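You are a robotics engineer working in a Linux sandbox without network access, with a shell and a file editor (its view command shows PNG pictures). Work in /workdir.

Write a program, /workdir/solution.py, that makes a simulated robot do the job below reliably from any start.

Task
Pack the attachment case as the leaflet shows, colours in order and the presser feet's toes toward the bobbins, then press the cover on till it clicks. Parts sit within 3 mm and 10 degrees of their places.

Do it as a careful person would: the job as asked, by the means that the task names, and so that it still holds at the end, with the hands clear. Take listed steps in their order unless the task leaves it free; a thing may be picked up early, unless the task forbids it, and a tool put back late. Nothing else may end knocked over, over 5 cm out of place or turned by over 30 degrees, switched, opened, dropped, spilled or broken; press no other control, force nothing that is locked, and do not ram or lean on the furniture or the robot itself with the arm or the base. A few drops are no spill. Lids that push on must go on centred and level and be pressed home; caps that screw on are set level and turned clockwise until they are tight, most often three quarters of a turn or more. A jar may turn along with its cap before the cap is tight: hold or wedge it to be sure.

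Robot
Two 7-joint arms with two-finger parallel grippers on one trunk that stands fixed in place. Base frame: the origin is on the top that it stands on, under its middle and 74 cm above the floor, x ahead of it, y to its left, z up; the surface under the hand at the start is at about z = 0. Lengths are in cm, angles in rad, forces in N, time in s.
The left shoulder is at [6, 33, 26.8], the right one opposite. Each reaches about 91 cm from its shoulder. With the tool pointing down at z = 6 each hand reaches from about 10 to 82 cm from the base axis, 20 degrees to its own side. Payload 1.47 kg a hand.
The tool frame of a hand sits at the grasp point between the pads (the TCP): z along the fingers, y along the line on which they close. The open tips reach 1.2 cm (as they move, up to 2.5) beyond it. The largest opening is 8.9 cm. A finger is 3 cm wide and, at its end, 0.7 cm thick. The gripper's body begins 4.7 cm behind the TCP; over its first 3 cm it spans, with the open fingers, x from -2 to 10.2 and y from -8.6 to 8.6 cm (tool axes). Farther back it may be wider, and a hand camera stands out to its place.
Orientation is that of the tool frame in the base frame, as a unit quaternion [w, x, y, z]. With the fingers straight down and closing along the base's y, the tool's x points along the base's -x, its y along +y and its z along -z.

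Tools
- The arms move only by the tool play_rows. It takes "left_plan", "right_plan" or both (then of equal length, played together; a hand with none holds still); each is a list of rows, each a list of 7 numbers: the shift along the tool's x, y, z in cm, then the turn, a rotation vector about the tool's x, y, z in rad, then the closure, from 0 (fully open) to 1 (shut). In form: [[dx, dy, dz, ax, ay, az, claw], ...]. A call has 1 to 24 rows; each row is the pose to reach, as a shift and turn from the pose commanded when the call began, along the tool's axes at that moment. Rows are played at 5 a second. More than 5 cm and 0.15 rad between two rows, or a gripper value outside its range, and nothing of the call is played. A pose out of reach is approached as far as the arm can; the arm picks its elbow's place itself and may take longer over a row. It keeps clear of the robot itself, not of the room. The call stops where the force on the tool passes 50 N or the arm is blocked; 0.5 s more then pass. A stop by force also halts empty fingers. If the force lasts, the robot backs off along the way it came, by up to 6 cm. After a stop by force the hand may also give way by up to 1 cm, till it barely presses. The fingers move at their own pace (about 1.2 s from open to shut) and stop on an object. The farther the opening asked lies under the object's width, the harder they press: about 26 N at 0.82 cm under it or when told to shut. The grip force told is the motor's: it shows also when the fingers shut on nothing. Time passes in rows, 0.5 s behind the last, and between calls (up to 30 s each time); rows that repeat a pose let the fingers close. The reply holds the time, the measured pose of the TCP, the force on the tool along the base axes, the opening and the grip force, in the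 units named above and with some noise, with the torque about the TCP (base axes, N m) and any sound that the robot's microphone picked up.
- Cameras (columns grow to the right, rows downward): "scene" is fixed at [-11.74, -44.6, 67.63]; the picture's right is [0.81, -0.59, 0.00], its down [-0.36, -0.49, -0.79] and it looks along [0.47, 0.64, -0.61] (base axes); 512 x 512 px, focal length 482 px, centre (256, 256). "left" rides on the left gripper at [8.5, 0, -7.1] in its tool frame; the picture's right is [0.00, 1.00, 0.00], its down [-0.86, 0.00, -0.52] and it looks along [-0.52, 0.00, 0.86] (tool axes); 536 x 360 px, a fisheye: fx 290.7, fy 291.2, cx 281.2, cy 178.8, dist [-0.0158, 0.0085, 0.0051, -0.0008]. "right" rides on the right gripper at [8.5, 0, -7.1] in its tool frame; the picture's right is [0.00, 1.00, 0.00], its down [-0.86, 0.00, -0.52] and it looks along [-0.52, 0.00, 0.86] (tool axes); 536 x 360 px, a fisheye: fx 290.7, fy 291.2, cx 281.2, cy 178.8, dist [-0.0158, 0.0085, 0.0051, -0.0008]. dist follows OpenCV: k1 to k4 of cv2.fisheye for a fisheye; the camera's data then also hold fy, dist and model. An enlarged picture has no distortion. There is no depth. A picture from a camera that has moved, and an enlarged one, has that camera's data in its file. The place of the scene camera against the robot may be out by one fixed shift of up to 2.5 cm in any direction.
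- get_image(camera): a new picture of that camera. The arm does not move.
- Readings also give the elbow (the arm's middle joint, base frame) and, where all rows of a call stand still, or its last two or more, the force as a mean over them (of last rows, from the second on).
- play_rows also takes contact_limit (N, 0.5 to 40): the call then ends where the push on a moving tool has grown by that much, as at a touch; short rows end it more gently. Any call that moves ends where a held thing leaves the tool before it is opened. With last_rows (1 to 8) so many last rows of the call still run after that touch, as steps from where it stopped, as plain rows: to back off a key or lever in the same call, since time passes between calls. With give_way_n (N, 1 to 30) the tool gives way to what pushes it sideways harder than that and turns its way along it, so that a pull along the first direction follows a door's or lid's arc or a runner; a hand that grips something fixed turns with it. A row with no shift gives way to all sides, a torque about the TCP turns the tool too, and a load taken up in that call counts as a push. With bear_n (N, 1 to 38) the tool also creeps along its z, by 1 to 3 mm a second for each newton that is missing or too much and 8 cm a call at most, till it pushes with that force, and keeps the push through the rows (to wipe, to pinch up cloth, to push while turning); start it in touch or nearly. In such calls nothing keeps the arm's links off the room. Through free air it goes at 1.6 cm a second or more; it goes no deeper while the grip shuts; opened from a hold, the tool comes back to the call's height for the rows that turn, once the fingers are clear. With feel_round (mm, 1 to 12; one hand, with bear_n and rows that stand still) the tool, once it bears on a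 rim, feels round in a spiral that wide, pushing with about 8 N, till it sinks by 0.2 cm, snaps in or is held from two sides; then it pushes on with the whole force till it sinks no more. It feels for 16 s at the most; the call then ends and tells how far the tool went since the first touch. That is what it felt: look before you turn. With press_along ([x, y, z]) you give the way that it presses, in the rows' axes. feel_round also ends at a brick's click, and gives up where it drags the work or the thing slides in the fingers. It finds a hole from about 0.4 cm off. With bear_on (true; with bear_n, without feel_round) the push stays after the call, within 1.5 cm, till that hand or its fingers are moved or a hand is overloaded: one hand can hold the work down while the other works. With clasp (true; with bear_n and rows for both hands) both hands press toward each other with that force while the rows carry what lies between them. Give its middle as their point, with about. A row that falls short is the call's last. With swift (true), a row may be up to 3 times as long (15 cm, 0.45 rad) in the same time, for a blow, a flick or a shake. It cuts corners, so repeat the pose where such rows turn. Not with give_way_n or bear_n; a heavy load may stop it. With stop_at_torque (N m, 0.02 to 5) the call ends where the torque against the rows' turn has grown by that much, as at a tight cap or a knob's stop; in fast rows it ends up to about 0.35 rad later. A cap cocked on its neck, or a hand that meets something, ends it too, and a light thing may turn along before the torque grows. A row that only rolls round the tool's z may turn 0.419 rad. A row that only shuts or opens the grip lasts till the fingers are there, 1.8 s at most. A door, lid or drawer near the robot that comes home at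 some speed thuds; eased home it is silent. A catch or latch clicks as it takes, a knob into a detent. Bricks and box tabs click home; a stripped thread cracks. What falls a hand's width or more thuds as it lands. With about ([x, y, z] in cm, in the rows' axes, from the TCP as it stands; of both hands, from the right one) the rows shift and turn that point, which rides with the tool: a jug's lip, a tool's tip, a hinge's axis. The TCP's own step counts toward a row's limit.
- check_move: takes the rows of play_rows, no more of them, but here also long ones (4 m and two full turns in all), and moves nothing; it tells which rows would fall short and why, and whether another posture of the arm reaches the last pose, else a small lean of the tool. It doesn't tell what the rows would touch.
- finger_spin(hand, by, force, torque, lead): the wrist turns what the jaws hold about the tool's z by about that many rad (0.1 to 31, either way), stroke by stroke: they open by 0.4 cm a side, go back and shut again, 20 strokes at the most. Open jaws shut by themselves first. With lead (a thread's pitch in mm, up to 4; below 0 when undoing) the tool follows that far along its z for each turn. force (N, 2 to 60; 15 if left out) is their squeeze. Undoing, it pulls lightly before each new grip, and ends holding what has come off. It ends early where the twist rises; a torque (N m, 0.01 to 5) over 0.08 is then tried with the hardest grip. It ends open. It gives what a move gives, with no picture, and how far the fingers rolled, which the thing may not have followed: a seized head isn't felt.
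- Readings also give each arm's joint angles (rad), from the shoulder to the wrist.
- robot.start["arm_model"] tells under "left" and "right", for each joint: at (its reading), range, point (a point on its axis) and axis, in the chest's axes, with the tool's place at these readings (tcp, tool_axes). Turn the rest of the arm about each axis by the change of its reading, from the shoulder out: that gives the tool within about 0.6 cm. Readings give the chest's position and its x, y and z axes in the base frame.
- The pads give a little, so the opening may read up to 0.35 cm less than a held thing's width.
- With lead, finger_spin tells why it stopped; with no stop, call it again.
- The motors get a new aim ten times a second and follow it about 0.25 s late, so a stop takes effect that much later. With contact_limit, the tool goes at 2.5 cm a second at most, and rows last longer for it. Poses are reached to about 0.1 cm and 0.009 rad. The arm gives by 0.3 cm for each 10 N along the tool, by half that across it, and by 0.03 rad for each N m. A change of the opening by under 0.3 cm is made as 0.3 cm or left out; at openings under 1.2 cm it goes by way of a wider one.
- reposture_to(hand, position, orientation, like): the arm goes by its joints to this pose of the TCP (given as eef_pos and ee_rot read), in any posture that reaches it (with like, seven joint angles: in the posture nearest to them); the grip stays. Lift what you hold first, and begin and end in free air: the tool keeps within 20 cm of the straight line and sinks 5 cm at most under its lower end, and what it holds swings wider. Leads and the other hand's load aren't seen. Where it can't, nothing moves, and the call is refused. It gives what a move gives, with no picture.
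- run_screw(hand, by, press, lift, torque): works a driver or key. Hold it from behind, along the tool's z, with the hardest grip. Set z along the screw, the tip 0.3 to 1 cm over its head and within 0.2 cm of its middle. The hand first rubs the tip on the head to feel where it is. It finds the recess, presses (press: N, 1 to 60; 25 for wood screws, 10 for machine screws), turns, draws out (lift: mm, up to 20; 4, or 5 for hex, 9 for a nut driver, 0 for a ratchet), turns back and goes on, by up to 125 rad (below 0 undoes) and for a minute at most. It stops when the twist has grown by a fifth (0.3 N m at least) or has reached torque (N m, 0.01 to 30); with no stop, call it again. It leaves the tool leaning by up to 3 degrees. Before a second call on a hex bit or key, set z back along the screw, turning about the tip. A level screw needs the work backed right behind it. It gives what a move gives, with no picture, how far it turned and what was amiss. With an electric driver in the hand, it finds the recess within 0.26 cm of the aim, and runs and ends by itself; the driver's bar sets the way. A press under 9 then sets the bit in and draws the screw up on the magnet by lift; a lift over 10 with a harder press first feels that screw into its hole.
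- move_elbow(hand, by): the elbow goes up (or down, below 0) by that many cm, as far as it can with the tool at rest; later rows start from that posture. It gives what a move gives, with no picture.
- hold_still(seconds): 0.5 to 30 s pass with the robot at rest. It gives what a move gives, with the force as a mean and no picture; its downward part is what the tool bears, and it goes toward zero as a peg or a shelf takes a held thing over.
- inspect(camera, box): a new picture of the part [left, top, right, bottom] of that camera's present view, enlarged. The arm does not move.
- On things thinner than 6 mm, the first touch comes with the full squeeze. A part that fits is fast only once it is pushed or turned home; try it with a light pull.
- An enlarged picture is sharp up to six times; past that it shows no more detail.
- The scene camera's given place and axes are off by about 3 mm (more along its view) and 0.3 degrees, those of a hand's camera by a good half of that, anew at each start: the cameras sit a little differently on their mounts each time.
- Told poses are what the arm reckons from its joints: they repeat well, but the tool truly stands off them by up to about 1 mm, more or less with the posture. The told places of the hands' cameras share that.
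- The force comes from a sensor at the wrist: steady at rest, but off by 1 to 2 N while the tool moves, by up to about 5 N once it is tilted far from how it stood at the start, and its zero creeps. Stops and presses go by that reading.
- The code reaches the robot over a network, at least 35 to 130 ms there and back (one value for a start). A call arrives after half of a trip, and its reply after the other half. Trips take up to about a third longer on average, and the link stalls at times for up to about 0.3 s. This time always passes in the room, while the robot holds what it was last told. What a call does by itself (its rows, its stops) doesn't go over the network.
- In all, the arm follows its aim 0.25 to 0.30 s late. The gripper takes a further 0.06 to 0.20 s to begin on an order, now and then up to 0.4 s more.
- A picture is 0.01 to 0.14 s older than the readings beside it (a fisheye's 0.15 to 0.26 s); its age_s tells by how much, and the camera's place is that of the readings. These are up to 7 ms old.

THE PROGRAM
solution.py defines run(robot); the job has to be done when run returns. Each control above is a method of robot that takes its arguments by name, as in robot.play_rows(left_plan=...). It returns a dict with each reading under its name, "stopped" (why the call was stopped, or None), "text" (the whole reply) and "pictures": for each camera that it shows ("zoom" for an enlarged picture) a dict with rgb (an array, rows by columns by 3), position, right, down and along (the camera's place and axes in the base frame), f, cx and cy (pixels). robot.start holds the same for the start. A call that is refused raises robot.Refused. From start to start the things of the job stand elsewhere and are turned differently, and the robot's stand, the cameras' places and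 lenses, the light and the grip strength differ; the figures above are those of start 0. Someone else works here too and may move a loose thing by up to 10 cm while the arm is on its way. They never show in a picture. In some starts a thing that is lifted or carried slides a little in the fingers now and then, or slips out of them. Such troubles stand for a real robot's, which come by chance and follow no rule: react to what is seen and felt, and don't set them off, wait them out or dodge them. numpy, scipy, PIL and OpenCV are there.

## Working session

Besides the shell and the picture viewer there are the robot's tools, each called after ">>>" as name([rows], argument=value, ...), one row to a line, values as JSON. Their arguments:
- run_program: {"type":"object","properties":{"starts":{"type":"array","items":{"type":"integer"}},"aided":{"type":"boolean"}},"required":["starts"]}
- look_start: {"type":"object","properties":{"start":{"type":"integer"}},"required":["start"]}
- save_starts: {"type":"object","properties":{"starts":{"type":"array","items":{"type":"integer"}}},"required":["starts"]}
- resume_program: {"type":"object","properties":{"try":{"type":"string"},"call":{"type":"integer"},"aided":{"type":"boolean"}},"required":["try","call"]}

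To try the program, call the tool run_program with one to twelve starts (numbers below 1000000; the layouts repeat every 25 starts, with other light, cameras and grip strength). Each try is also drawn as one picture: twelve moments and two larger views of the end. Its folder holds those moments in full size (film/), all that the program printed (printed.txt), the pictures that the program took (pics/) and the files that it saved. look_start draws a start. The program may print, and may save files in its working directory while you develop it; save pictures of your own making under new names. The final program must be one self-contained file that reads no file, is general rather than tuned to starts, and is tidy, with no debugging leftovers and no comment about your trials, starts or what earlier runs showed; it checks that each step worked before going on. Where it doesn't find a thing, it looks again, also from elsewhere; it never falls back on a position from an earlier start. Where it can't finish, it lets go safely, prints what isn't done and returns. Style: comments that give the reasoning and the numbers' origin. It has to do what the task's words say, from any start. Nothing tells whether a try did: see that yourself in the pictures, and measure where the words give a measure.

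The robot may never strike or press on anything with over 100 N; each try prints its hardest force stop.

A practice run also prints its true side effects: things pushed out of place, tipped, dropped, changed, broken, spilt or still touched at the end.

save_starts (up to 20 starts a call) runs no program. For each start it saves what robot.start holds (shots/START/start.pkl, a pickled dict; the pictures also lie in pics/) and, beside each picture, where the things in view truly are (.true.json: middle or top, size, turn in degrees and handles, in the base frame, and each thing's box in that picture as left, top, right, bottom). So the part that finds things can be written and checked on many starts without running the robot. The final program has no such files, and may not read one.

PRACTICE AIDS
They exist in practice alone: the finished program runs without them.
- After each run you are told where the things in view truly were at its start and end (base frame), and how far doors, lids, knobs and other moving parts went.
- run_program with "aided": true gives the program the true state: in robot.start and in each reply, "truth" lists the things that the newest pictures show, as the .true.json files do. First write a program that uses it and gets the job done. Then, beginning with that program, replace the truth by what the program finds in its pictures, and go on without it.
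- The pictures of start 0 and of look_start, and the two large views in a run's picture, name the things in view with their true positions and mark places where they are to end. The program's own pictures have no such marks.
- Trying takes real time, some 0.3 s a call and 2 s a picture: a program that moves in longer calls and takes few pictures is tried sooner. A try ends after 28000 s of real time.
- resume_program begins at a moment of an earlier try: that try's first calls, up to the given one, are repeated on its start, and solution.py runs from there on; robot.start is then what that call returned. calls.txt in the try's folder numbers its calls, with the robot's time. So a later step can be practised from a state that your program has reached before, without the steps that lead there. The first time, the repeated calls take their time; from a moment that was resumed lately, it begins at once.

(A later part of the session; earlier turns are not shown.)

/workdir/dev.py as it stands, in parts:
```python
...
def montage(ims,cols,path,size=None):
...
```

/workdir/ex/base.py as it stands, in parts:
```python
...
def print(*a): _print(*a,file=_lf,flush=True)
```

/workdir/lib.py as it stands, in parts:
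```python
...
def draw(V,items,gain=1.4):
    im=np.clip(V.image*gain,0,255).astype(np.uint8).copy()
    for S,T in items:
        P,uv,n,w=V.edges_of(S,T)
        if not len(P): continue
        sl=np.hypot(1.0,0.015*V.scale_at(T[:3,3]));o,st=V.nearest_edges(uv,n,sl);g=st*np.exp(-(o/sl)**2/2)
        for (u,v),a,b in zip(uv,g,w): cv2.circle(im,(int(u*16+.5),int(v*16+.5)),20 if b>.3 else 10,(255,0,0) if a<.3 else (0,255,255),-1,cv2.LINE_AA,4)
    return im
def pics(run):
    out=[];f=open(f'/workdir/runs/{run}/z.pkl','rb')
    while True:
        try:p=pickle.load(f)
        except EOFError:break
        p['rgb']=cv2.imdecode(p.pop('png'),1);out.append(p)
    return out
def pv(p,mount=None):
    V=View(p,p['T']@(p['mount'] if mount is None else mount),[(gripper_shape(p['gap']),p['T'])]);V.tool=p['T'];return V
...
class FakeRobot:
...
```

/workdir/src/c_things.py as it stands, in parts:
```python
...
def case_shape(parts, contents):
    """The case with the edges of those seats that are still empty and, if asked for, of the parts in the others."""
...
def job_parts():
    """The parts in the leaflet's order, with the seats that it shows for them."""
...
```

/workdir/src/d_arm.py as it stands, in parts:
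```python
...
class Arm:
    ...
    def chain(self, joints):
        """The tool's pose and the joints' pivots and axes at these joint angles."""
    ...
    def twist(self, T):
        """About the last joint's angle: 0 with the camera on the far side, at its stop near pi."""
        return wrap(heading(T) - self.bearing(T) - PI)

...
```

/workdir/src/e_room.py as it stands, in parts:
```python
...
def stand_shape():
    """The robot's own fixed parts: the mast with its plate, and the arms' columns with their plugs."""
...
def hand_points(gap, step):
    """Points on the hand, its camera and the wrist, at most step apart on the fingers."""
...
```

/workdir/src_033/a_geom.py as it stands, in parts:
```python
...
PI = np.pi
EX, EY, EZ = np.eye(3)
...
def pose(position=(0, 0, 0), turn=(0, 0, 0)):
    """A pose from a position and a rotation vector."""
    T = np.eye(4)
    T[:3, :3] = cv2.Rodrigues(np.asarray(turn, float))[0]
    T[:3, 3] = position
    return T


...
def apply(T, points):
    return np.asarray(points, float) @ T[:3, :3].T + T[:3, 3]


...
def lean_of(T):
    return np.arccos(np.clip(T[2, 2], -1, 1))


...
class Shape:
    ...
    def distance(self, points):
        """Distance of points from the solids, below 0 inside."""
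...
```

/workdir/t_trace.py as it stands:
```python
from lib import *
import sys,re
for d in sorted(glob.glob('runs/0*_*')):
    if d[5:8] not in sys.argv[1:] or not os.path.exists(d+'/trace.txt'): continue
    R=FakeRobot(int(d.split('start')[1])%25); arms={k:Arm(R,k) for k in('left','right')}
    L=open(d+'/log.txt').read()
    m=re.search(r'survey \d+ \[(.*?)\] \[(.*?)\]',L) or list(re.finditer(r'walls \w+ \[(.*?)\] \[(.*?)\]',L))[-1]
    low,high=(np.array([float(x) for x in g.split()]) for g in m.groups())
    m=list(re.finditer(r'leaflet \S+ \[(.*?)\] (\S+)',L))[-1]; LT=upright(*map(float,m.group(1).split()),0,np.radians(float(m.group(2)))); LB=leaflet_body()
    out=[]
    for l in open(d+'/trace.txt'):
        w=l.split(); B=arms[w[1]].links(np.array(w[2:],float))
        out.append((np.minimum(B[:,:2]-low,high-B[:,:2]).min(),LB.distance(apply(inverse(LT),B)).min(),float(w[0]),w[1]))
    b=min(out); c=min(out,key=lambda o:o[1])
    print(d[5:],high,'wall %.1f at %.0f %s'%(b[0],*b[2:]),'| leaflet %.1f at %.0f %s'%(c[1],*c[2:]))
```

>>> run_program(starts=[403,428,414,526,535,531,614,553])

```text
start 403: the program ran to its end; ended at 891 s after 556 calls; force stops 0; side effects: none; picture: runs/038_start403/film.png
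truly, at the start (base frame, cm): plastic bobbin middle [9.2, -19.4, 0.5], turned 35.0 degrees; plastic bobbin middle [36.8, -36.1, 0.5], turned 25.0 degrees; plastic bobbin middle [40.6, -55.4, 0.5], turned -89.0 degrees; plastic bobbin middle [54.4, -36.9, 0.5], turned -165.0 degrees; bobbin case middle [19.3, -41.0, 0.7], turned 99.0 degrees; bobbin case middle [40.0, -44.4, 0.7], turned 173.0 degrees; zip foot middle [31.5, -38.8, 1.2], turned -19.0 degrees; gliding foot middle [22.7, -34.6, 1.2], turned -65.0 degrees; hemming foot middle [49.5, -34.7, 1.2], turned -122.0 degrees; needle pack middle [33.6, -29.1, 0.8], turned 101.0 degrees; needle pack middle [18.7, -2.3, 0.8], turned -136.0 degrees; oil bottle middle [14.6, -21.0, 2.1], turned -59.0 degrees; seam guide middle [25.5, -50.9, 0.8], turned -115.0 degrees; clear cover middle [20.0, 14.5, 3.5], turned 23.0 degrees; case leaflet middle [52.8, -6.6, 13.3], turned -83.0 degrees; attachment case middle [31.0, -11.5, 1.3], turned -90.0 degrees
truly, at the end (base frame, cm): plastic bobbin middle [26.5, -4.1, 2.1], turned 36.0 degrees; plastic bobbin middle [26.5, -7.7, 2.1], turned 112.0 degrees; plastic bobbin middle [26.4, -11.2, 2.1], turned 1.0 degrees; plastic bobbin middle [26.4, -14.9, 2.1], turned -74.0 degrees; bobbin case middle [26.7, -19.0, 1.9], turned -89.0 degrees; bobbin case middle [30.6, -19.0, 1.9], turned 90.0 degrees; zip foot middle [30.8, -3.9, 2.4], turned -90.0 degrees; gliding foot middle [30.8, -7.5, 2.4], turned -91.0 degrees; hemming foot middle [30.8, -11.0, 2.4], turned -90.0 degrees; needle pack middle [35.3, -5.1, 2.0], turned -90.0 degrees; needle pack middle [35.3, -11.4, 2.0], turned -90.0 degrees; oil bottle middle [34.9, -18.6, 3.3], turned -59.0 degrees; seam guide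 middle [30.7, -14.9, 2.0], turned -90.0 degrees; clear cover middle [30.9, -11.6, 4.5], turned -90.0 degrees; winder leaflet middle [37.9, -95.0, 13.3], turned -90.0 degrees; felt washer middle [0.5, -78.2, 1.9], turned -90.0 degrees
gliding foot: no way was found to carry it
All parts are packed, and the cover has clicked home.

start 428: the program ran to its end; ended at 693 s after 455 calls; force stops 0; side effects: none; picture: runs/038_start428/film.png
truly, at the start (base frame, cm): plastic bobbin middle [9.2, -19.4, 0.5], turned 35.0 degrees; plastic bobbin middle [36.8, -36.1, 0.5], turned 25.0 degrees; plastic bobbin middle [40.6, -55.4, 0.5], turned -89.0 degrees; plastic bobbin middle [54.4, -36.9, 0.5], turned -165.0 degrees; bobbin case middle [19.3, -41.0, 0.7], turned 99.0 degrees; bobbin case middle [40.0, -44.4, 0.7], turned 173.0 degrees; zip foot middle [31.5, -38.8, 1.2], turned -19.0 degrees; gliding foot middle [22.7, -34.6, 1.2], turned -65.0 degrees; hemming foot middle [49.5, -34.7, 1.2], turned -122.0 degrees; needle pack middle [33.6, -29.1, 0.8], turned 101.0 degrees; needle pack middle [18.7, -2.3, 0.8], turned -136.0 degrees; oil bottle middle [14.6, -21.0, 2.1], turned -59.0 degrees; seam guide middle [25.5, -50.9, 0.8], turned -115.0 degrees; clear cover middle [20.0, 14.5, 3.5], turned 23.0 degrees; case leaflet middle [52.8, -6.6, 13.3], turned -83.0 degrees; attachment case middle [31.0, -11.5, 1.3], turned -90.0 degrees
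truly, at the end (base frame, cm): plastic bobbin middle [26.5, -4.1, 2.1], turned 35.0 degrees; plastic bobbin middle [26.5, -7.7, 2.1], turned 115.0 degrees; plastic bobbin middle [26.5, -11.3, 2.1], turned 2.0 degrees; plastic bobbin middle [26.5, -14.9, 2.1], turned -74.0 degrees; bobbin case middle [26.6, -19.0, 1.9], turned 90.0 degrees; bobbin case middle [30.7, -19.0, 1.9], turned -90.0 degrees; zip foot middle [30.8, -4.0, 2.4], turned -90.0 degrees; gliding foot middle [30.8, -7.6, 2.4], turned -90.0 degrees; hemming foot middle [30.8, -11.2, 2.4], turned -90.0 degrees; needle pack middle [35.4, -5.2, 2.0], turned 90.0 degrees; needle pack middle [35.4, -11.4, 2.0], turned -90.0 degrees; oil bottle middle [35.0, -18.6, 3.3], turned -59.0 degrees; seam guide middle [30.8, -15.0, 2.0], turned -90.0 degrees; clear cover middle [31.0, -11.6, 4.5], turned -90.0 degrees; winder leaflet middle [37.9, -95.0, 13.3], turned -90.0 degrees
All parts are packed, and the cover has clicked home.

start 414: the program ran to its end; ended at 640 s after 423 calls; force stops 0; side effects: none; picture: runs/038_start414/film.png
truly, at the start (base frame, cm): plastic bobbin middle [26.2, -3.0, 0.5], turned -59.0 degrees; plastic bobbin middle [37.0, -18.6, 0.5], turned 60.0 degrees; plastic bobbin middle [20.5, -4.9, 0.5], turned 140.0 degrees; plastic bobbin middle [30.5, -12.4, 0.5], turned 10.0 degrees; bobbin case middle [41.3, -9.5, 0.7], turned -73.0 degrees; bobbin case middle [56.5, -7.5, 0.7], turned 53.0 degrees; gliding foot middle [42.6, -0.6, 1.2], turned -142.0 degrees; hemming foot middle [49.0, -12.5, 1.2], turned 20.0 degrees; needle pack middle [52.6, 0.6, 0.8], turned 78.0 degrees; needle pack middle [35.6, -0.6, 0.8], turned -40.0 degrees; oil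 bottle middle [22.5, 1.8, 2.1], turned 34.0 degrees; seam guide middle [24.2, -13.6, 0.8], turned -3.0 degrees; clear cover middle [20.5, 50.8, 3.5], turned -50.0 degrees; case leaflet middle [51.5, 32.5, 13.3], turned -86.0 degrees; attachment case middle [26.0, 23.5, 1.3], turned -90.0 degrees
truly, at the end (base frame, cm): plastic bobbin middle [21.5, 31.1, 2.1], turned -58.0 degrees; plastic bobbin middle [21.5, 27.4, 2.1], turned 151.0 degrees; plastic bobbin middle [21.4, 23.8, 2.1], turned 141.0 degrees; plastic bobbin middle [21.4, 20.2, 2.1], turned 10.0 degrees; bobbin case middle [25.7, 16.1, 1.9], turned -90.0 degrees; bobbin case middle [21.7, 16.1, 1.9], turned 90.0 degrees; zip foot middle [25.7, 31.3, 2.4], turned -89.0 degrees; gliding foot middle [25.8, 27.6, 2.4], turned -90.0 degrees; hemming foot middle [25.8, 24.1, 2.4], turned -90.0 degrees; needle pack middle [30.4, 29.9, 2.0], turned 90.0 degrees; needle pack middle [30.4, 23.7, 2.0], turned -90.0 degrees; oil bottle middle [30.0, 16.6, 3.3], turned 34.0 degrees; seam guide middle [25.8, 20.1, 2.0], turned 90.0 degrees; clear cover middle [26.0, 23.5, 4.5], turned -90.0 degrees; winder leaflet middle [32.9, -60.0, 13.3], turned -90.0 degrees; case leaflet middle [51.5, 32.5, 13.3], turned -86.0 degrees
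bobbin case: it does not go into its seat
All parts are packed, and the cover has clicked home.

start 526: the program ran to its end; ended at 655 s after 455 calls; force stops 0; side effects: none; picture: runs/038_start526/film.png
truly, at the start (base frame, cm): plastic bobbin middle [12.0, 14.7, 0.5], turned -16.0 degrees; plastic bobbin middle [42.0, -3.8, 0.5], turned 59.0 degrees; plastic bobbin middle [20.0, 16.1, 0.5], turned -100.0 degrees; plastic bobbin middle [47.8, 19.9, 0.5], turned -148.0 degrees; bobbin case middle [41.6, -13.8, 0.7], turned -113.0 degrees; bobbin case middle [18.3, -12.7, 0.7], turned -23.0 degrees; zip foot middle [59.0, 4.2, 1.2], turned -93.0 degrees; gliding foot middle [29.4, -6.0, 1.2], turned 90.0 degrees; hemming foot middle [48.7, -12.0, 1.2], turned 22.0 degrees; needle pack middle [39.7, 3.7, 0.8], turned 95.0 degrees; needle pack middle [59.8, -2.9, 0.8], turned -37.0 degrees; oil bottle middle [48.3, 36.5, 2.1], turned -155.0 degrees; seam guide middle [54.5, -16.1, 0.8], turned -164.0 degrees; clear cover middle [26.1, 51.5, 3.5], turned 66.0 degrees; case leaflet middle [61.9, 27.5, 13.3], turned -90.0 degrees; attachment case middle [36.0, 23.5, 1.3], turned -90.0 degrees
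truly, at the end (base frame, cm): plastic bobbin middle [31.5, 31.0, 2.1], turned -21.0 degrees; plastic bobbin middle [31.4, 27.4, 2.1], turned 61.0 degrees; plastic bobbin middle [31.4, 23.8, 2.1], turned -101.0 degrees; plastic bobbin middle [31.5, 20.2, 2.1], turned 120.0 degrees; bobbin case middle [35.7, 16.1, 1.9], turned -90.0 degrees; bobbin case middle [31.7, 16.1, 1.9], turned 90.0 degrees; zip foot middle [35.8, 31.2, 2.4], turned -90.0 degrees; gliding foot middle [35.7, 27.5, 2.4], turned -90.0 degrees; hemming foot middle [35.7, 24.0, 2.4], turned -90.0 degrees; needle pack middle [40.4, 29.9, 2.0], turned 90.0 degrees; needle pack middle [40.4, 23.6, 2.0], turned -90.0 degrees; oil bottle middle [40.0, 16.6, 3.3], turned -154.0 degrees; seam guide middle [35.7, 20.1, 2.0], turned -90.0 degrees; clear cover middle [35.9, 23.5, 4.5], turned 90.0 degrees; winder leaflet middle [42.9, -60.0, 13.3], turned -90.0 degrees; scrap tray middle [19.0, -79.5, 1.3], turned -90.0 degrees
seam guide: the jaws did not close on it as they should
All parts are packed, and the cover has clicked home.

start 535: the program ran to its end; ended at 738 s after 451 calls; force stops 0; side effects: none; picture: runs/038_start535/film.png
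truly, at the start (base frame, cm): plastic bobbin middle [31.0, 1.0, 0.5], turned -104.0 degrees; plastic bobbin middle [32.0, 5.3, 0.5], turned -160.0 degrees; plastic bobbin middle [37.1, 37.9, 0.5], turned 65.0 degrees; plastic bobbin middle [21.3, 22.6, 0.5], turned -83.0 degrees; bobbin case middle [15.2, 2.4, 0.7], turned 13.0 degrees; bobbin case middle [21.0, -3.5, 0.7], turned 45.0 degrees; zip foot middle [61.0, -12.2, 1.2], turned 80.0 degrees; gliding foot middle [48.1, 21.6, 1.2], turned -5.0 degrees; hemming foot middle [17.4, 18.1, 1.2], turned -138.0 degrees; needle pack middle [31.5, -6.6, 0.8], turned 36.0 degrees; needle pack middle [43.5, 7.8, 0.8], turned -50.0 degrees; oil bottle middle [55.4, -4.1, 2.1], turned -169.0 degrees; seam guide middle [17.8, 11.4, 0.8], turned -45.0 degrees; clear cover middle [26.4, 54.3, 3.5], turned -145.0 degrees; case leaflet middle [61.7, 24.4, 13.3], turned -93.0 degrees; attachment case middle [36.0, 23.5, 1.3], turned -90.0 degrees
truly, at the end (base frame, cm): plastic bobbin middle [31.5, 31.0, 2.1], turned -15.0 degrees; plastic bobbin middle [31.5, 27.4, 2.1], turned -159.0 degrees; plastic bobbin middle [31.5, 23.8, 2.1], turned 66.0 degrees; plastic bobbin middle [31.5, 20.2, 2.1], turned -82.0 degrees; bobbin case middle [31.7, 16.1, 1.9], turned 90.0 degrees; bobbin case middle [35.7, 16.2, 1.9], turned 90.0 degrees; zip foot middle [35.8, 31.2, 2.4], turned -90.0 degrees; gliding foot middle [35.7, 27.6, 2.4], turned -90.0 degrees; hemming foot middle [35.8, 24.0, 2.4], turned -90.0 degrees; needle pack middle [40.4, 29.9, 2.0], turned 90.0 degrees; needle pack middle [40.4, 23.7, 2.0], turned -90.0 degrees; oil bottle middle [40.0, 16.5, 3.3], turned -79.0 degrees; seam guide middle [35.8, 20.1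, 2.0], turned -90.0 degrees; clear cover middle [36.0, 23.5, 4.5], turned 90.0 degrees; winder leaflet middle [42.9, -60.0, 13.3], turned -90.0 degrees; scrap tray middle [19.0, -79.5, 1.3], turned -90.0 degrees
All parts are packed, and the cover has clicked home.

start 531: the program ran to its end; ended at 611 s after 409 calls; force stops 0; side effects: none; picture: runs/038_start531/film.png
truly, at the start (base frame, cm): plastic bobbin middle [20.5, -29.7, 0.5], turned -63.0 degrees; plastic bobbin middle [43.0, -11.9, 0.5], turned -100.0 degrees; plastic bobbin middle [40.8, -19.8, 0.5], turned 74.0 degrees; plastic bobbin middle [47.4, -14.5, 0.5], turned -74.0 degrees; bobbin case middle [37.6, -9.7, 0.7], turned -4.0 degrees; bobbin case middle [24.0, -21.1, 0.7], turned 65.0 degrees; zip foot middle [9.8, -4.4, 1.2], turned -120.0 degrees; gliding foot middle [14.4, -14.1, 1.2], turned -160.0 degrees; hemming foot middle [35.8, -23.2, 1.2], turned -85.0 degrees; needle pack middle [30.9, -17.4, 0.8], turned 173.0 degrees; needle pack middle [38.1, 9.8, 0.8], turned 113.0 degrees; oil bottle middle [8.1, -17.4, 2.1], turned 43.0 degrees; seam guide middle [32.1, -7.3, 0.8], turned -75.0 degrees; clear cover middle [27.3, 43.9, 3.5], turned -179.0 degrees; case leaflet middle [51.9, 12.5, 13.3], turned -90.0 degrees; attachment case middle [26.0, 8.5, 1.3], turned -90.0 degrees
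truly, at the end (base frame, cm): plastic bobbin middle [21.5, 16.0, 2.1], turned -63.0 degrees; plastic bobbin middle [21.5, 12.4, 2.1], turned -96.0 degrees; plastic bobbin middle [21.4, 8.8, 2.1], turned 172.0 degrees; plastic bobbin middle [21.5, 5.2, 2.1], turned 23.0 degrees; bobbin case middle [21.7, 1.1, 1.9], turned 91.0 degrees; bobbin case middle [25.7, 1.1, 1.9], turned 90.0 degrees; zip foot middle [25.8, 16.2, 2.4], turned -90.0 degrees; gliding foot middle [25.8, 12.6, 2.4], turned -90.0 degrees; hemming foot middle [25.8, 9.0, 2.4], turned -90.0 degrees; needle pack middle [30.3, 15.0, 2.0], turned -90.0 degrees; needle pack middle [30.3, 8.7, 2.0], turned 90.0 degrees; oil bottle middle [30.0, 1.6, 3.3], turned 43.0 degrees; seam guide middle [25.8, 5.1, 2.0], turned -90.0 degrees; clear cover middle [26.0, 8.5, 4.5], turned 90.0 degrees; winder leaflet middle [32.9, -75.0, 13.3], turned -90.0 degrees
green bobbin: it is not where it was
All parts are packed, and the cover has clicked home.

start 614: the program ran to its end; ended at 709 s after 460 calls; force stops 0; side effects: none; picture: runs/038_start614/film.png
truly, at the start (base frame, cm): plastic bobbin middle [26.2, -3.0, 0.5], turned -59.0 degrees; plastic bobbin middle [37.0, -18.6, 0.5], turned 60.0 degrees; plastic bobbin middle [20.5, -4.9, 0.5], turned 140.0 degrees; plastic bobbin middle [30.5, -12.4, 0.5], turned 10.0 degrees; bobbin case middle [41.3, -9.5, 0.7], turned -73.0 degrees; bobbin case middle [56.5, -7.5, 0.7], turned 53.0 degrees; zip foot middle [5.3, 23.2, 1.2], turned 69.0 degrees; gliding foot middle [42.6, -0.6, 1.2], turned -142.0 degrees; hemming foot middle [49.0, -12.5, 1.2], turned 20.0 degrees; needle pack middle [52.6, 0.6, 0.8], turned 78.0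 degrees; needle pack middle [35.6, -0.6, 0.8], turned -40.0 degrees; oil bottle middle [22.5, 1.8, 2.1], turned 34.0 degrees; seam guide middle [24.2, -13.6, 0.8], turned -3.0 degrees; clear cover middle [20.5, 50.8, 3.5], turned -50.0 degrees; case leaflet middle [51.5, 32.5, 13.3], turned -86.0 degrees; attachment case middle [26.0, 23.5, 1.3], turned -90.0 degrees
truly, at the end (base frame, cm): plastic bobbin middle [21.4, 31.0, 2.1], turned -53.0 degrees; plastic bobbin middle [21.5, 27.4, 2.1], turned 156.0 degrees; plastic bobbin middle [21.5, 23.8, 2.1], turned 140.0 degrees; plastic bobbin middle [21.5, 20.2, 2.1], turned 10.0 degrees; bobbin case middle [21.7, 16.2, 1.9], turned -90.0 degrees; bobbin case middle [25.7, 16.2, 1.9], turned 91.0 degrees; zip foot middle [25.7, 31.2, 2.4], turned -90.0 degrees; gliding foot middle [25.7, 27.6, 2.4], turned -90.0 degrees; hemming foot middle [25.7, 24.1, 2.4], turned -90.0 degrees; needle pack middle [30.3, 29.9, 2.0], turned 90.0 degrees; needle pack middle [30.4, 23.8, 2.0], turned -90.0 degrees; oil bottle middle [30.0, 16.5, 3.3], turned 33.0 degrees; seam guide middle [25.7, 20.1, 2.0], turned 90.0 degrees; clear cover middle [26.0, 23.5, 4.5], turned -90.0 degrees; winder leaflet middle [32.9, -60.0, 13.3], turned -90.0 degrees; case leaflet middle [51.5, 32.5, 13.3], turned -86.0 degrees
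zip foot: it slipped out of the fingers
hemming foot: it slipped out of the fingers
All parts are packed, and the cover has clicked home.

start 553: the program ran to its end; ended at 720 s after 456 calls; force stops 0; side effects: none; picture: runs/038_start553/film.png
truly, at the start (base frame, cm): plastic bobbin middle [9.2, -19.4, 0.5], turned 35.0 degrees; plastic bobbin middle [36.8, -36.1, 0.5], turned 25.0 degrees; plastic bobbin middle [40.6, -55.4, 0.5], turned -89.0 degrees; plastic bobbin middle [54.4, -36.9, 0.5], turned -165.0 degrees; bobbin case middle [19.3, -41.0, 0.7], turned 99.0 degrees; bobbin case middle [40.0, -44.4, 0.7], turned 173.0 degrees; zip foot middle [31.5, -38.8, 1.2], turned -19.0 degrees; gliding foot middle [22.7, -34.6, 1.2], turned -65.0 degrees; hemming foot middle [49.5, -34.7, 1.2], turned -122.0 degrees; needle pack middle [33.6, -29.1, 0.8], turned 101.0 degrees; needle pack middle [18.7, -2.3, 0.8], turned -136.0 degrees; oil bottle middle [14.6, -21.0, 2.1], turned -59.0 degrees; seam guide middle [25.5, -50.9, 0.8], turned -115.0 degrees; clear cover middle [20.0, 14.5, 3.5], turned 23.0 degrees; case leaflet middle [52.8, -6.6, 13.3], turned -83.0 degrees; attachment case middle [31.0, -11.5, 1.3], turned -90.0 degrees
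truly, at the end (base frame, cm): plastic bobbin middle [26.5, -4.0, 2.1], turned 34.0 degrees; plastic bobbin middle [26.5, -7.6, 2.1], turned 113.0 degrees; plastic bobbin middle [26.5, -11.2, 2.1], turned 2.0 degrees; plastic bobbin middle [26.5, -14.8, 2.1], turned -74.0 degrees; bobbin case middle [26.7, -19.0, 1.9], turned -90.0 degrees; bobbin case middle [30.7, -18.9, 1.9], turned 90.0 degrees; zip foot middle [30.8, -3.9, 2.4], turned -90.0 degrees; gliding foot middle [30.8, -7.4, 2.4], turned -90.0 degrees; hemming foot middle [30.8, -11.0, 2.4], turned -90.0 degrees; needle pack middle [35.3, -5.1, 2.0], turned -89.0 degrees; needle pack middle [35.4, -11.4, 2.0], turned -90.0 degrees; oil bottle middle [35.0, -18.5, 3.3], turned -59.0 degrees; seam guide middle [30.7, -14.9, 2.0], turned -90.0 degrees; clear cover middle [31.0, -11.5, 4.5], turned -90.0 degrees; winder leaflet middle [37.9, -95.0, 13.3], turned -90.0 degrees
orange needle pack: it is not where it was
orange needle pack: the arm fell short of its way
orange needle pack: the arm fell short of its way
All parts are packed, and the cover has clicked home.
```

```bash
cd /workdir && cat v/nw.txt; python t_trace.py 038; echo; grep -v "rollout failed" runs/038_start414/log.txt | grep -B32 -A32 "does not go into" | cut -c1-170
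```

```text
2.0 {'red bobbin': '0/8', 'zip foot': '5/8', 'gliding foot': '6/8', 'hemming foot': '5/8', 'bobbin case': '1/8', 'orange needle pack': '7/8', 'oil bottle': '8/8', 'seam guide': '5/8'}
3.0 {'red bobbin': '8/8', 'zip foot': '6/8', 'gliding foot': '7/8', 'hemming foot': '7/8', 'bobbin case': '8/8', 'orange needle pack': '6/8', 'oil bottle': '8/8', 'seam guide': '6/8'}
4.0 {'red bobbin': '8/8', 'zip foot': '6/8', 'gliding foot': '8/8', 'hemming foot': '7/8', 'bobbin case': '8/8', 'orange needle pack': '7/8', 'oil bottle': '8/8', 'seam guide': '7/8'}
5.0 {'red bobbin': '8/8', 'zip foot': '7/8', 'gliding foot': '8/8', 'hemming foot': '8/8', 'bobbin case': '8/8', 'orange needle pack': '7/8', 'oil bottle': '8/8', 'seam guide': '8/8'}
038_start403 [68.5 53. ] wall 7.2 at 134 left | leaflet 7.8 at 521 right
038_start414 [64.  87.5] wall 7.4 at 375 right | leaflet 9.8 at 490 right
038_start428 [68.5 53. ] wall 7.3 at 54 left | leaflet 7.3 at 424 right
038_start526 [73.5 88. ] wall 13.6 at 482 left | leaflet 8.3 at 485 left
038_start531 [64. 73.] wall 16.4 at 290 right | leaflet 7.2 at 274 right
038_start535 [74. 88.] wall 13.8 at 410 left | leaflet 7.8 at 655 left
038_start553 [68.5 53. ] wall 7.3 at 651 left | leaflet 7.5 at 328 right
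038_start614 [64.  88.5] wall 7.1 at 536 right | leaflet 10.5 at 564 right

 335.2 == hemming foot [ 48.95 -12.78   1.2 ]
 336.9 option right hemming foot cost 4.8 w 0.80 1.4 lean 0.00 put 0.00 twists 1.49 -1.24 goal [25.8 24.   1.2] 21
 342.7 pick fit 60 0.80 [ 0.027  0.194 -0.031] -0.0
 348.4 gripped 0.79 [ 0.01  -0.041 -0.04 ] [ 0.4 -0.2  0. ]
 348.4 carry 22 top 4.2
 354.4 case fit 61 0.81 [25.97  23.505 -0.023] [-0.    -0.     0.003]
 354.4 held fit 62 0.84 [ 0.034 -0.015 -0.001] [ 0.001  0.006 -0.001]
 358.9 probe hemming foot short -0.02 side [0.025 0.038] [-0.1 -0.1  0.2]
 361.7 in seat hemming foot 63 0.96 0.07
 361.7 == bobbin case [56.42 -7.68  0.79]
 363.5 option right bobbin case cost 0.8 w 2.30 1.4 lean 0.00 put 0.00 twists 0.98 0.84 goal [21.7 16.1  1.2] 21
 369.3 pick fit 64 0.75 [ 0.134  0.192 -0.006] 0.0
 375.3 gripped 2.28 [-0.029  0.02  -0.02 ] [ 0.1 -0.1  2.4]
 375.3 carry 21 top 4.2
 381.1 case fit 65 0.78 [26.067 23.464 -0.175] [-0.005 -0.006  0.003]
 381.1 held fit 66 0.83 [-0.001 -0.016  0.004] [-0.001  0.     0.006]
 384.2 probe bobbin case short 0.35 side [-0.004 -0.006] [-0.2  0.3 -0.1]
 385.6 case fit 67 0.77 [26.074 23.458 -0.181] [-0.007 -0.006  0.003]
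 385.6 held fit 68 0.82 [-0.    -0.016  0.004] [-0.001 -0.     0.005]
 389.1 probe bobbin case short 0.28 side [-0.05  -0.011] [-0.1 -0.2 -0.5]
 390.5 case fit 69 0.78 [26.07  23.458 -0.177] [-0.006 -0.006  0.003]
 390.5 held fit 70 0.82 [-0.001 -0.016  0.004] [-0.002 -0.001  0.004]
 393.9 probe bobbin case short 0.35 side [-0.029  0.044] [-0.4 -0.2  0.1]
 395.3 case fit 71 0.78 [26.08  23.453 -0.168] [-0.007 -0.007  0.002]
 395.3 held fit 72 0.83 [ 0.    -0.017  0.002] [-0.002 -0.004  0.004]
 398.8 probe bobbin case short 0.30 side [0.013 0.032] [-0.1 -0.3  0.2]
 400.2 case fit 73 0.78 [26.074 23.448 -0.166] [-0.006 -0.009  0.002]
 400.2 held fit 74 0.82 [ 0.001 -0.017  0.002] [-0.002 -0.004  0.003]
 403.6 probe bobbin case short 0.27 side [0.024 0.007] [ 0.2  0.8 -0.5]
 405.0 case fit 75 0.77 [26.089 23.446 -0.153] [-0.006 -0.008  0.003]
 405.0 held fit 76 0.83 [ 0.    -0.016  0.003] [-0.002 -0.004  0.003]
 408.5 probe bobbin case short 0.26 side [-0.081  0.011] [ 0.1  0.  -0.6]
 410.0 MISHAP bobbin case it does not go into its seat
 416.6 set down [0.061 0.019 0.09 ] lean 0.00 fall 0.09
 419.9 == bobbin case False
 422.9 speck [ 34.5 -16.    0.8] zip foot 0.22 gliding foot 0.22 bobbin case 0.72 seam guide 0.23 bobbin case 0.73
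 422.9 clutter 6 (array([ 20., -77.,   0.]), array([ 44. , -38.5,  27. ]))
 431.1 study bobbin case 2 0.70 at [ 34.076 -16.465   0.809] lean 0.00 lowest 0.12
 431.1 == bobbin case [ 34.08 -16.47   0.79]
 431.1 option right bobbin case cost 0.5 w 2.30 1.4 lean 0.00 put 0.00 twists 0.48 0.31 goal [21.8 16.   1.1] 14
 437.8 pick fit 81 0.76 [-0.02  -0.002 -0.003] -0.0
 443.4 gripped 2.28 [-0.001 -0.017  0.037] [0.2 0.1 0. ]
 443.4 carry 17 top 4.1
 447.7 case fit 82 0.79 [25.974 23.482 -0.017] [-0.002 -0.002  0.004]
 447.7 held fit 83 0.86 [-0.02  -0.013 -0.001] [-0.    -0.     0.007]
 451.9 probe bobbin case short -0.03 side [0.045 0.058] [0.  0.1 0.4]
 454.8 in seat bobbin case 84 0.89 0.04
 454.8 == bobbin case [41.23 -9.73  0.79]
 456.5 option right bobbin case cost 0.6 w 2.30 1.4 lean 0.00 put 0.00 twists -0.29 -1.19 goal [25.7 16.1  1.2] 15
 460.7 pick fit 85 0.78 [ 0.032  0.298 -0.01 ] 3.14
 466.6 gripped 2.28 [ 0.023 -0.018 -0.013] [-0.1  0.2 -0.1]
 466.6 carry 16 top 4.2
 470.8 case fit 86 0.84 [25.975 23.508 -0.016] [0.    0.    0.003]
 470.8 held fit 87 0.83 [ 0.03  -0.013  0.002] [-0.     0.001 -0.009]
 475.1 probe bobbin case short -0.02 side [0.04  0.028] [0.  0.2 0.5]
 478.0 in seat bobbin case 88 0.89 0.03
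 478.0 == orange needle pack [52.46  0.38  0.73]
 479.7 option right orange needle pack cost 6.9 w 4.80 1.4 lean 0.00 put 0.00 twists 2.31 1.94 goal [30.4 29.9  1.2] 24
 486.1 pick fit 89 0.84 [ 0.174  0.183 -0.036] -0.0
 491.5 gripped 4.8 [ 0.035 -0.004  0.036] [0.1 0.  0.4]
 491.5 carry 24 top 4.9
 498.1 case fit 90 0.77 [26.022 23.482 -0.049] [-0.004 -0.004  0.   ]
 498.1 held fit 91 0.87 [-0.007 -0.01   0.01 ] [-0.     0.042 -0.001]
 502.2 probe orange needle pack short -0.02 side [0.06 0.05] [-0.1  0.   0.3]
 505.2 in seat orange needle pack 92 1.01 0.06
```

```bash
cd /workdir && grep -v "rollout failed" runs/038_start553/log.txt | grep -B14 -A22 -m1 "fell short" | cut -c1-210; echo; grep -B22 -A6 "no way was" runs/038_start403/log.txt | cut -c1-190
```

```text
 427.9 carry 15 top 4.2
 431.8 case fit 76 0.85 [ 31.    -11.496   0.046] [ 0.002  0.003 -0.004]
 431.8 held fit 77 0.90 [-0.027 -0.006 -0.003] [-0.     0.002  0.003]
 436.0 probe bobbin case short -0.04 side [ 0.045 -0.017] [ 0.4 -0.2  0.2]
 438.8 in seat bobbin case 78 0.92 0.03
 438.8 == orange needle pack [ 33.4  -29.1    0.74]
 440.5 option right orange needle pack cost 4.9 w 4.80 1.4 lean 0.00 put 0.00 twists 0.05 2.38 goal [35.4 -5.1  1.3] 7
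 442.9 pick fit 79 0.00 [-2.015  0.956  0.001] -0.01
 442.9 MISHAP orange needle pack it is not where it was
 442.9 == orange needle pack False
 446.9 speck [ 25.  -27.    0.8] red bobbin 0.25 yellow bobbin 0.25 zip foot 0.14 gliding foot 0.07 hemming foot 0.30 bobbin case 0.00 oil bottle 0.23 seam guide 0.03 orange needle pack 0.81 orange needle pack 
 446.9 clutter 6 (array([  24. , -104.5,    0. ]), array([ 48., -74.,  27.]))
 450.9 elbow right 0.41 0.00 [ 0.515 -0.6   -0.269] [ 0.244 -0.581 -0.012] [-0.019 -0.001 -0.001]
 455.5 elbow right 1.21 0.00 [ 0.532 -0.941 -0.318] [ 0.286 -0.913 -0.017] [-0.037 -0.005  0.001]
 460.2 MISHAP orange needle pack the arm fell short of its way
 461.9 speck [ 25.  -26.5   0.8] red bobbin 0.42 yellow bobbin 0.42 zip foot 0.02 gliding foot 0.03 hemming foot 0.45 bobbin case 0.10 oil bottle 0.26 seam guide 0.03 orange needle pack 0.86 orange needle pack 
 461.9 clutter 6 (array([  24. , -104.5,    0. ]), array([ 48., -74.,  27.]))
 465.9 elbow right 2.03 0.00 [ 0.021 -1.018  0.349] [ 0.421 -0.965 -0.003] [ 0.     0.005 -0.026]
 469.6 elbow right 1.42 0.00 [ 0.593 -0.962 -0.328] [ 0.309 -0.927 -0.012] [-0.011  0.003  0.002]
 476.1 MISHAP in recovery orange needle pack the arm fell short of its way
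 476.1 == orange needle pack [ 24.99 -27.15   0.74]
 479.3 elbow right 1.95 0.00 [-0.452 -1.244  0.288] [-0.15  -1.204 -0.007] [ 0.003  0.024 -0.015]
 483.1 parked right [ 27.58 -66.66  36.  ] -1.0
 483.1 option left orange needle pack cost 8.6 w 4.80 1.4 lean 0.02 put 0.00 twists 1.46 -2.23 goal [35.4 -5.1  1.3] 32
 493.4 elbow left 0.76 0.00 [0.937 0.777 0.449] [1.258 0.726 0.01 ] [-0.049 -0.024  0.012]
 493.4 pick fit 86 0.81 [-0.023 -0.06  -0.016] 0.01
 498.8 gripped 4.81 [-0.029  0.01  -0.051] [ 0.2 -0.4  2. ]
 498.8 carry 29 top 4.3
 506.1 case fit 87 0.82 [ 31.074 -11.474  -0.028] [-0.005 -0.004  0.001]
 506.1 held fit 88 0.76 [-0.076  0.001  0.006] [-0.004  0.007  0.004]
 509.6 probe orange needle pack short 0.31 side [-0.04  -0.057] [ 0.3  0.2 -0.7]
 511.0 case fit 89 0.83 [ 31.113 -11.484   0.028] [-0.004 -0.006  0.003]
 511.0 held fit 90 0.78 [-0.072 -0.005  0.001] [-0.005  0.004  0.004]
 515.4 probe orange needle pack short -0.04 side [-0.012 -0.027] [-0.3 -0.1  0. ]
 518.4 in seat orange needle pack 91 1.03 0.10
 518.4 == purple needle pack [18.53 -2.44  0.74]
 523.2 elbow left 0.43 0.00 [0.159 0.264 0.775] [0.859 0.19  0.054] [ 0.008 -0.004 -0.005]

 377.9 rollout failed ('room', array([17.1, 21.3,  6.6, 27.7, 40.7]), array([7., 7., 7., 7., 7.]))
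 377.9 rollout failed ('room', array([17.1, 21.3,  4.7, 30.4, 40.7]), array([7., 7., 7., 7., 7.]))
 377.9 rollout failed ('room', array([17.1, 21.3,  4.7, 30.4, 40.7]), array([7., 7., 7., 7., 7.]))
 377.9 no route left [15.5 -5.8 16. ] [ 22.8 -34.4   7.8] [ 0.728 -0.175  0.588  2.407  0.127  0.881  1.677]
 377.9 option left gliding foot cost 3.4 w 0.80 1.4 lean 0.00 put -0.00 twists 1.77 2.00 goal [37.  28.5  0. ] None
 377.9 rollout failed ('room', array([17.1, 21.3,  4.5, 30.3, 40.7]), array([7., 7., 7., 7., 7.]))
 377.9 rollout failed ('room', array([17.1, 21.3,  4.5, 30.3, 40.7]), array([7., 7., 7., 7., 7.]))
 377.9 rollout failed ('room', array([17.1, 21.3,  4.5, 30.3, 40.7]), array([7., 7., 7., 7., 7.]))
 377.9 rollout failed ('room', array([17.1, 21.3,  4.5, 30.3, 40.7]), array([7., 7., 7., 7., 7.]))
 377.9 rollout failed ('room', array([17.1, 21.3,  6.6, 27.7, 40.7]), array([7., 7., 7., 7., 7.]))
 377.9 rollout failed ('room', array([17.1, 21.3,  6.6, 27.7, 40.7]), array([7., 7., 7., 7., 7.]))
 377.9 rollout failed ('room', array([17.1, 21.3,  6.6, 27.7, 40.7]), array([7., 7., 7., 7., 7.]))
 377.9 rollout failed ('room', array([17.1, 21.3,  6.6, 27.7, 40.7]), array([7., 7., 7., 7., 7.]))
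 377.9 rollout failed ('room', array([17.1, 21.3,  4.7, 30.4, 40.7]), array([7., 7., 7., 7., 7.]))
 377.9 rollout failed ('room', array([17.1, 21.3,  4.7, 30.4, 40.7]), array([7., 7., 7., 7., 7.]))
 377.9 no route left [15.5 -5.8 16. ] [ 22.8 -34.4   7.8] [ 0.728 -0.175  0.588  2.407  0.127  0.881  1.677]
 377.9 option left gliding foot cost 3.6 w 0.80 1.4 lean 0.00 put -0.00 twists 1.77 1.00 goal [37.  28.5  0. ] None
 377.9 option left gliding foot cost 3.7 w 1.00 1.4 lean 0.00 put -0.00 twists 0.19 -0.02 goal [37.  28.5  0. ] 16
 386.0 REFUSED reposture [ 23.427 -34.099   7.53 ]
 387.0 elbow left 2.15 2.15 [0.941 1.127 0.799] [0.941 1.127 0.799] [ 0.016 -0.022  0.042]
 387.0 pick fit 61 0.84 [-0.144 -0.237  0.009] -0.0
 392.7 gripped 0.99 [ 0.035 -0.037  0.026] [-0.2  0.2  0.4]
 392.7 MISHAP gliding foot no way was found to carry it
 397.0 == gliding foot False
 398.2 REFUSED reposture [ 23.25  -34.318  11.042]
 399.3 elbow left 2.57 2.01 [0.93  1.15  0.946] [0.962 1.112 0.836] [0.028 0.02  0.013]
 399.3 rollout failed ('room', array([20. , 24.5,  6.1, 28.3, 40.6]), array([7., 7., 7., 7., 7.]))
 399.3 rollout failed ('ik', 7, 17, array([ 1.28,  1.16, -0.08,  0.52,  0.06,  1.45,  0.76]))
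 399.3 rollout failed ('room', array([20. , 24.5,  6. , 28.3, 40.6]), array([7., 7., 7., 7., 7.]))
```

```bash
cd /workdir && grep -h "option.* [0-9]*$" runs/038_start{403,428,553}/log.txt | grep -v "lean 0.00 put 0.00 twists.*1\.[1-5]\]" | cut -c1-140; awk '$1>449 && $1<477 && $2=="right"' runs/038_start553/trace.txt > v/tr.txt; python - <<'E'
from lib import *
a=Arm(FakeRobot(553),'right')
for l in open('v/tr.txt'):
    t,k,*j=l.split(); q=np.array(j,float); T=a.chain(q)[0]; print(t,q.round(2),T[:3,3].round(1),'lean %.2f tw %.2f'%(PI-lean_of(T),a.twist(T)),'stand %.1f'%stand_shape().distance(apply(T,hand_points(8.9,1.0))).min())
P=pics('038_start414'); parts=job_parts(); S=case_shape(parts,False); ims=[]
for n,T in ((65,pose((26.067,23.464,-0.175),(-0.005,-0.006,0.003))),(82,pose((25.974,23.482,-0.017),(-0.002,-0.002,0.004)))):
    V=pv(P[n]); ims.append(draw(V,[(S,T@pose(turn=-PI/2*EZ))],1.8)); print(V.eye,P[n]['q'])
montage(ims,2,'v/a.png')
E
sed -n '/^def refine/,/^def /p' src/*.py
```

```text
 177.4 option left red bobbin cost 4.2 w 2.08 1.4 lean 0.50 put -0.50 twists 2.03 1.99 goal [37.  28.5  0. ] 35
 213.8 option left red bobbin cost 0.2 w 2.10 1.4 lean 0.00 put 0.00 twists 2.00 1.58 goal [26.5 -3.9  1.6] 7
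 243.9 option right yellow bobbin cost 2.3 w 2.10 1.4 lean 0.00 put 0.00 twists 0.10 0.68 goal [26.5 -7.6  1.6] 20
 298.7 option right blue bobbin cost 0.6 w 2.10 1.4 lean 0.00 put 0.00 twists 0.07 0.84 goal [ 26.5 -14.8   1.6] 23
 377.9 option left gliding foot cost 3.7 w 1.00 1.4 lean 0.00 put -0.00 twists 0.19 -0.02 goal [37.  28.5  0. ] 16
 456.0 option right gliding foot cost 3.8 w 0.80 1.4 lean 0.50 put -0.50 twists 0.50 0.97 goal [ 36.  -53.5   0. ] 20
 513.0 option right hemming foot cost 0.8 w 1.00 1.4 lean 0.00 put 0.00 twists -2.10 -1.99 goal [ 50.5 -45.    0. ] 16
 561.5 option right bobbin case cost 3.5 w 2.30 1.4 lean 0.50 put -0.50 twists 0.68 0.99 goal [ 21.5 -60.   -0.1] 17
 756.6 option left oil bottle cost 2.8 w 2.60 1.4 lean 0.50 put -0.50 twists 1.93 1.99 goal [37.  28.5 -0.1] 27
 854.5 option right cover cost 1.4 w 1.60 1.4 lean 0.00 put 0.00 twists 2.26 0.85 goal [ 30.9 -11.4   1. ] 15
 163.4 option right red bobbin cost 4.2 w 2.09 1.4 lean 0.50 put -0.50 twists 0.24 1.00 goal [ 50. -46.   0.] 15
 193.1 option right red bobbin cost 0.2 w 2.10 1.4 lean 0.00 put 0.00 twists 0.99 0.62 goal [26.6 -4.   1.6] 7
 216.8 option right yellow bobbin cost 0.4 w 2.10 1.4 lean 0.00 put 0.00 twists 0.11 0.68 goal [26.6 -7.6  1.6] 17
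 242.2 option right green bobbin cost 0.1 w 2.10 1.4 lean 0.00 put 0.00 twists 0.58 0.76 goal [ 26.6 -11.2   1.6] 24
 274.7 option right blue bobbin cost 0.6 w 2.10 1.4 lean 0.00 put 0.00 twists 0.08 0.85 goal [ 26.6 -14.8   1.6] 23
 361.6 option right gliding foot cost 3.8 w 0.80 1.4 lean 0.50 put -0.50 twists 0.51 0.97 goal [ 36. -54.   0.] 20
 443.3 option right bobbin case cost 3.7 w 2.30 1.4 lean 0.50 put -0.50 twists -0.85 -1.00 goal [ 36.  -54.   -0.1] 18
 575.2 option right oil bottle cost 1.9 w 2.60 1.4 lean 0.50 put -0.50 twists 0.11 -0.00 goal [ 36.5 -38.5  -0.1] 12
 653.0 option right cover cost 1.4 w 1.60 1.4 lean 0.00 put 0.00 twists 2.26 0.86 goal [ 31.1 -11.5   1. ] 15
  88.2 option right red bobbin cost 4.1 w 2.09 1.4 lean 0.50 put -0.50 twists 0.22 1.00 goal [ 49.5 -46.    0. ] 27
 118.5 option right red bobbin cost 0.2 w 2.10 1.4 lean 0.00 put 0.00 twists 1.00 0.61 goal [26.5 -4.   1.6] 7
 147.8 option right yellow bobbin cost 0.4 w 2.10 1.4 lean 0.00 put 0.00 twists 0.10 0.68 goal [26.5 -7.6  1.6] 17
 171.4 option right green bobbin cost 0.1 w 2.10 1.4 lean 0.00 put 0.00 twists 0.57 0.75 goal [ 26.5 -11.3   1.6] 23
 200.0 option right blue bobbin cost 0.6 w 2.10 1.4 lean 0.00 put 0.00 twists 0.08 0.84 goal [ 26.5 -14.8   1.6] 23
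 318.5 option right hemming foot cost 3.2 w 1.00 1.4 lean 0.00 put -0.00 twists -2.09 -2.00 goal [ 50. -45.   0.] 21
 373.1 option right bobbin case cost 3.5 w 2.30 1.4 lean 0.50 put -0.50 twists 0.69 1.00 goal [ 35.5 -54.   -0.1] 17
 483.1 option left orange needle pack cost 8.6 w 4.80 1.4 lean 0.02 put 0.00 twists 1.46 -2.23 goal [35.4 -5.1  1.3] 32
 590.2 option left oil bottle cost 3.0 w 2.60 1.4 lean 0.50 put -0.50 twists 1.92 1.96 goal [37.  28.  -0.1] 9
 682.3 option right cover cost 1.4 w 1.60 1.4 lean 0.00 put 0.00 twists 2.26 0.86 goal [ 31.  -11.6   1. ] 15
450.9 [ 0.24 -0.58 -0.01  2.69  0.09  0.98 -0.96] [ 35.5 -24.5  19.2] lean 0.10 tw 0.86 stand 13.6
454.2 [ 0.53 -0.94 -0.32  3.05 -0.21  1.08 -2.24] [ 23.8 -26.6  11.6] lean 0.10 tw 2.35 stand 0.5
455.5 [ 0.29 -0.91 -0.02  3.06  0.06  1.07 -2.45] [ 23.8 -26.7  11.7] lean 0.10 tw 2.35 stand 0.5
458.9 [ 0.01 -1.17  0.31  3.15  0.41  1.12 -1.18] [ 23.9 -27.2  11.7] lean 0.10 tw 0.83 stand 2.4
460.2 [-0.06 -1.24  0.41  3.16  0.5   1.16 -0.97] [ 23.9 -27.3  11.8] lean 0.10 tw 0.56 stand 2.6
461.9 [ 0.02 -1.02  0.35  2.87  0.4   1.24 -1.21] [ 26.3 -22.3  19.2] lean 0.10 tw 0.81 stand 6.3
465.9 [ 0.42 -0.96 -0.    2.89  0.08  1.16 -0.91] [ 26.3 -22.3  19.1] lean 0.10 tw 0.81 stand 6.3
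468.4 [ 0.59 -0.96 -0.33  3.   -0.2   1.12 -1.83] [ 24.5 -25.4  13.8] lean 0.10 tw 1.93 stand 2.1
469.6 [ 0.31 -0.93 -0.01  3.    0.09  1.11 -2.06] [ 24.5 -25.4  13.8] lean 0.10 tw 1.93 stand 2.1
471.1 [ 0.35 -0.91 -0.1   3.05 -0.01  1.07 -2.4 ] [ 23.8 -26.6  11.8] lean 0.10 tw 2.35 stand 0.5
475.0 [ 0.01 -1.2   0.33  3.16  0.42  1.12 -0.91] [ 24.  -27.2  11.8] lean 0.10 tw 0.57 stand 2.8
476.1 [-0.04 -1.23  0.42  3.16  0.5   1.15 -0.83] [ 24.1 -27.3  11.8] lean 0.10 tw 0.44 stand 2.6
[17.144 23.409 14.487] [ 1.187  0.363  0.08   2.053 -0.045  0.723 -0.803]
[21.603 24.713 14.143] [ 0.965  0.389  0.309  2.04  -0.185  0.742 -0.178]
def refine(shape, rough, view, turn, level=False):
    """Support and pose of a large flat thing within 1.2 cm and turn (rad) of rough; level keeps height and tilt."""
    poses = [rough @ pose(turn=angle * EZ) for angle in np.linspace(-turn, turn, 2 * round(turn / 0.03) + 1)]
    spread = (0.5, 0.5, 0.01, 0.0005, 0.0005, 0.03) if level else (0.5, 0.5, 0.4, 0.01, 0.01, 0.03)
    starts = [rough] + [T for _, T in scan(shape, poses, view, 1.2, 0.15)[:2]]
    fits = [fit(shape, T, [view], spread, 0.25) for T in starts]
    return max(((support(shape, T, view), T) for T in fits), key=first)


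# ----------------------------------------------------------------------------
# Keeping track of where everything is
# ----------------------------------------------------------------------------

SURE, LIKELY = 0.6, 0.36  # merits: wrong shapes stay under the first, and few right ones under the second
NEARBY = 72  # the job's parts lie within this of the case; the winder's own bobbins, 80 cm off and more, don't


def solve_mount(sights):
```

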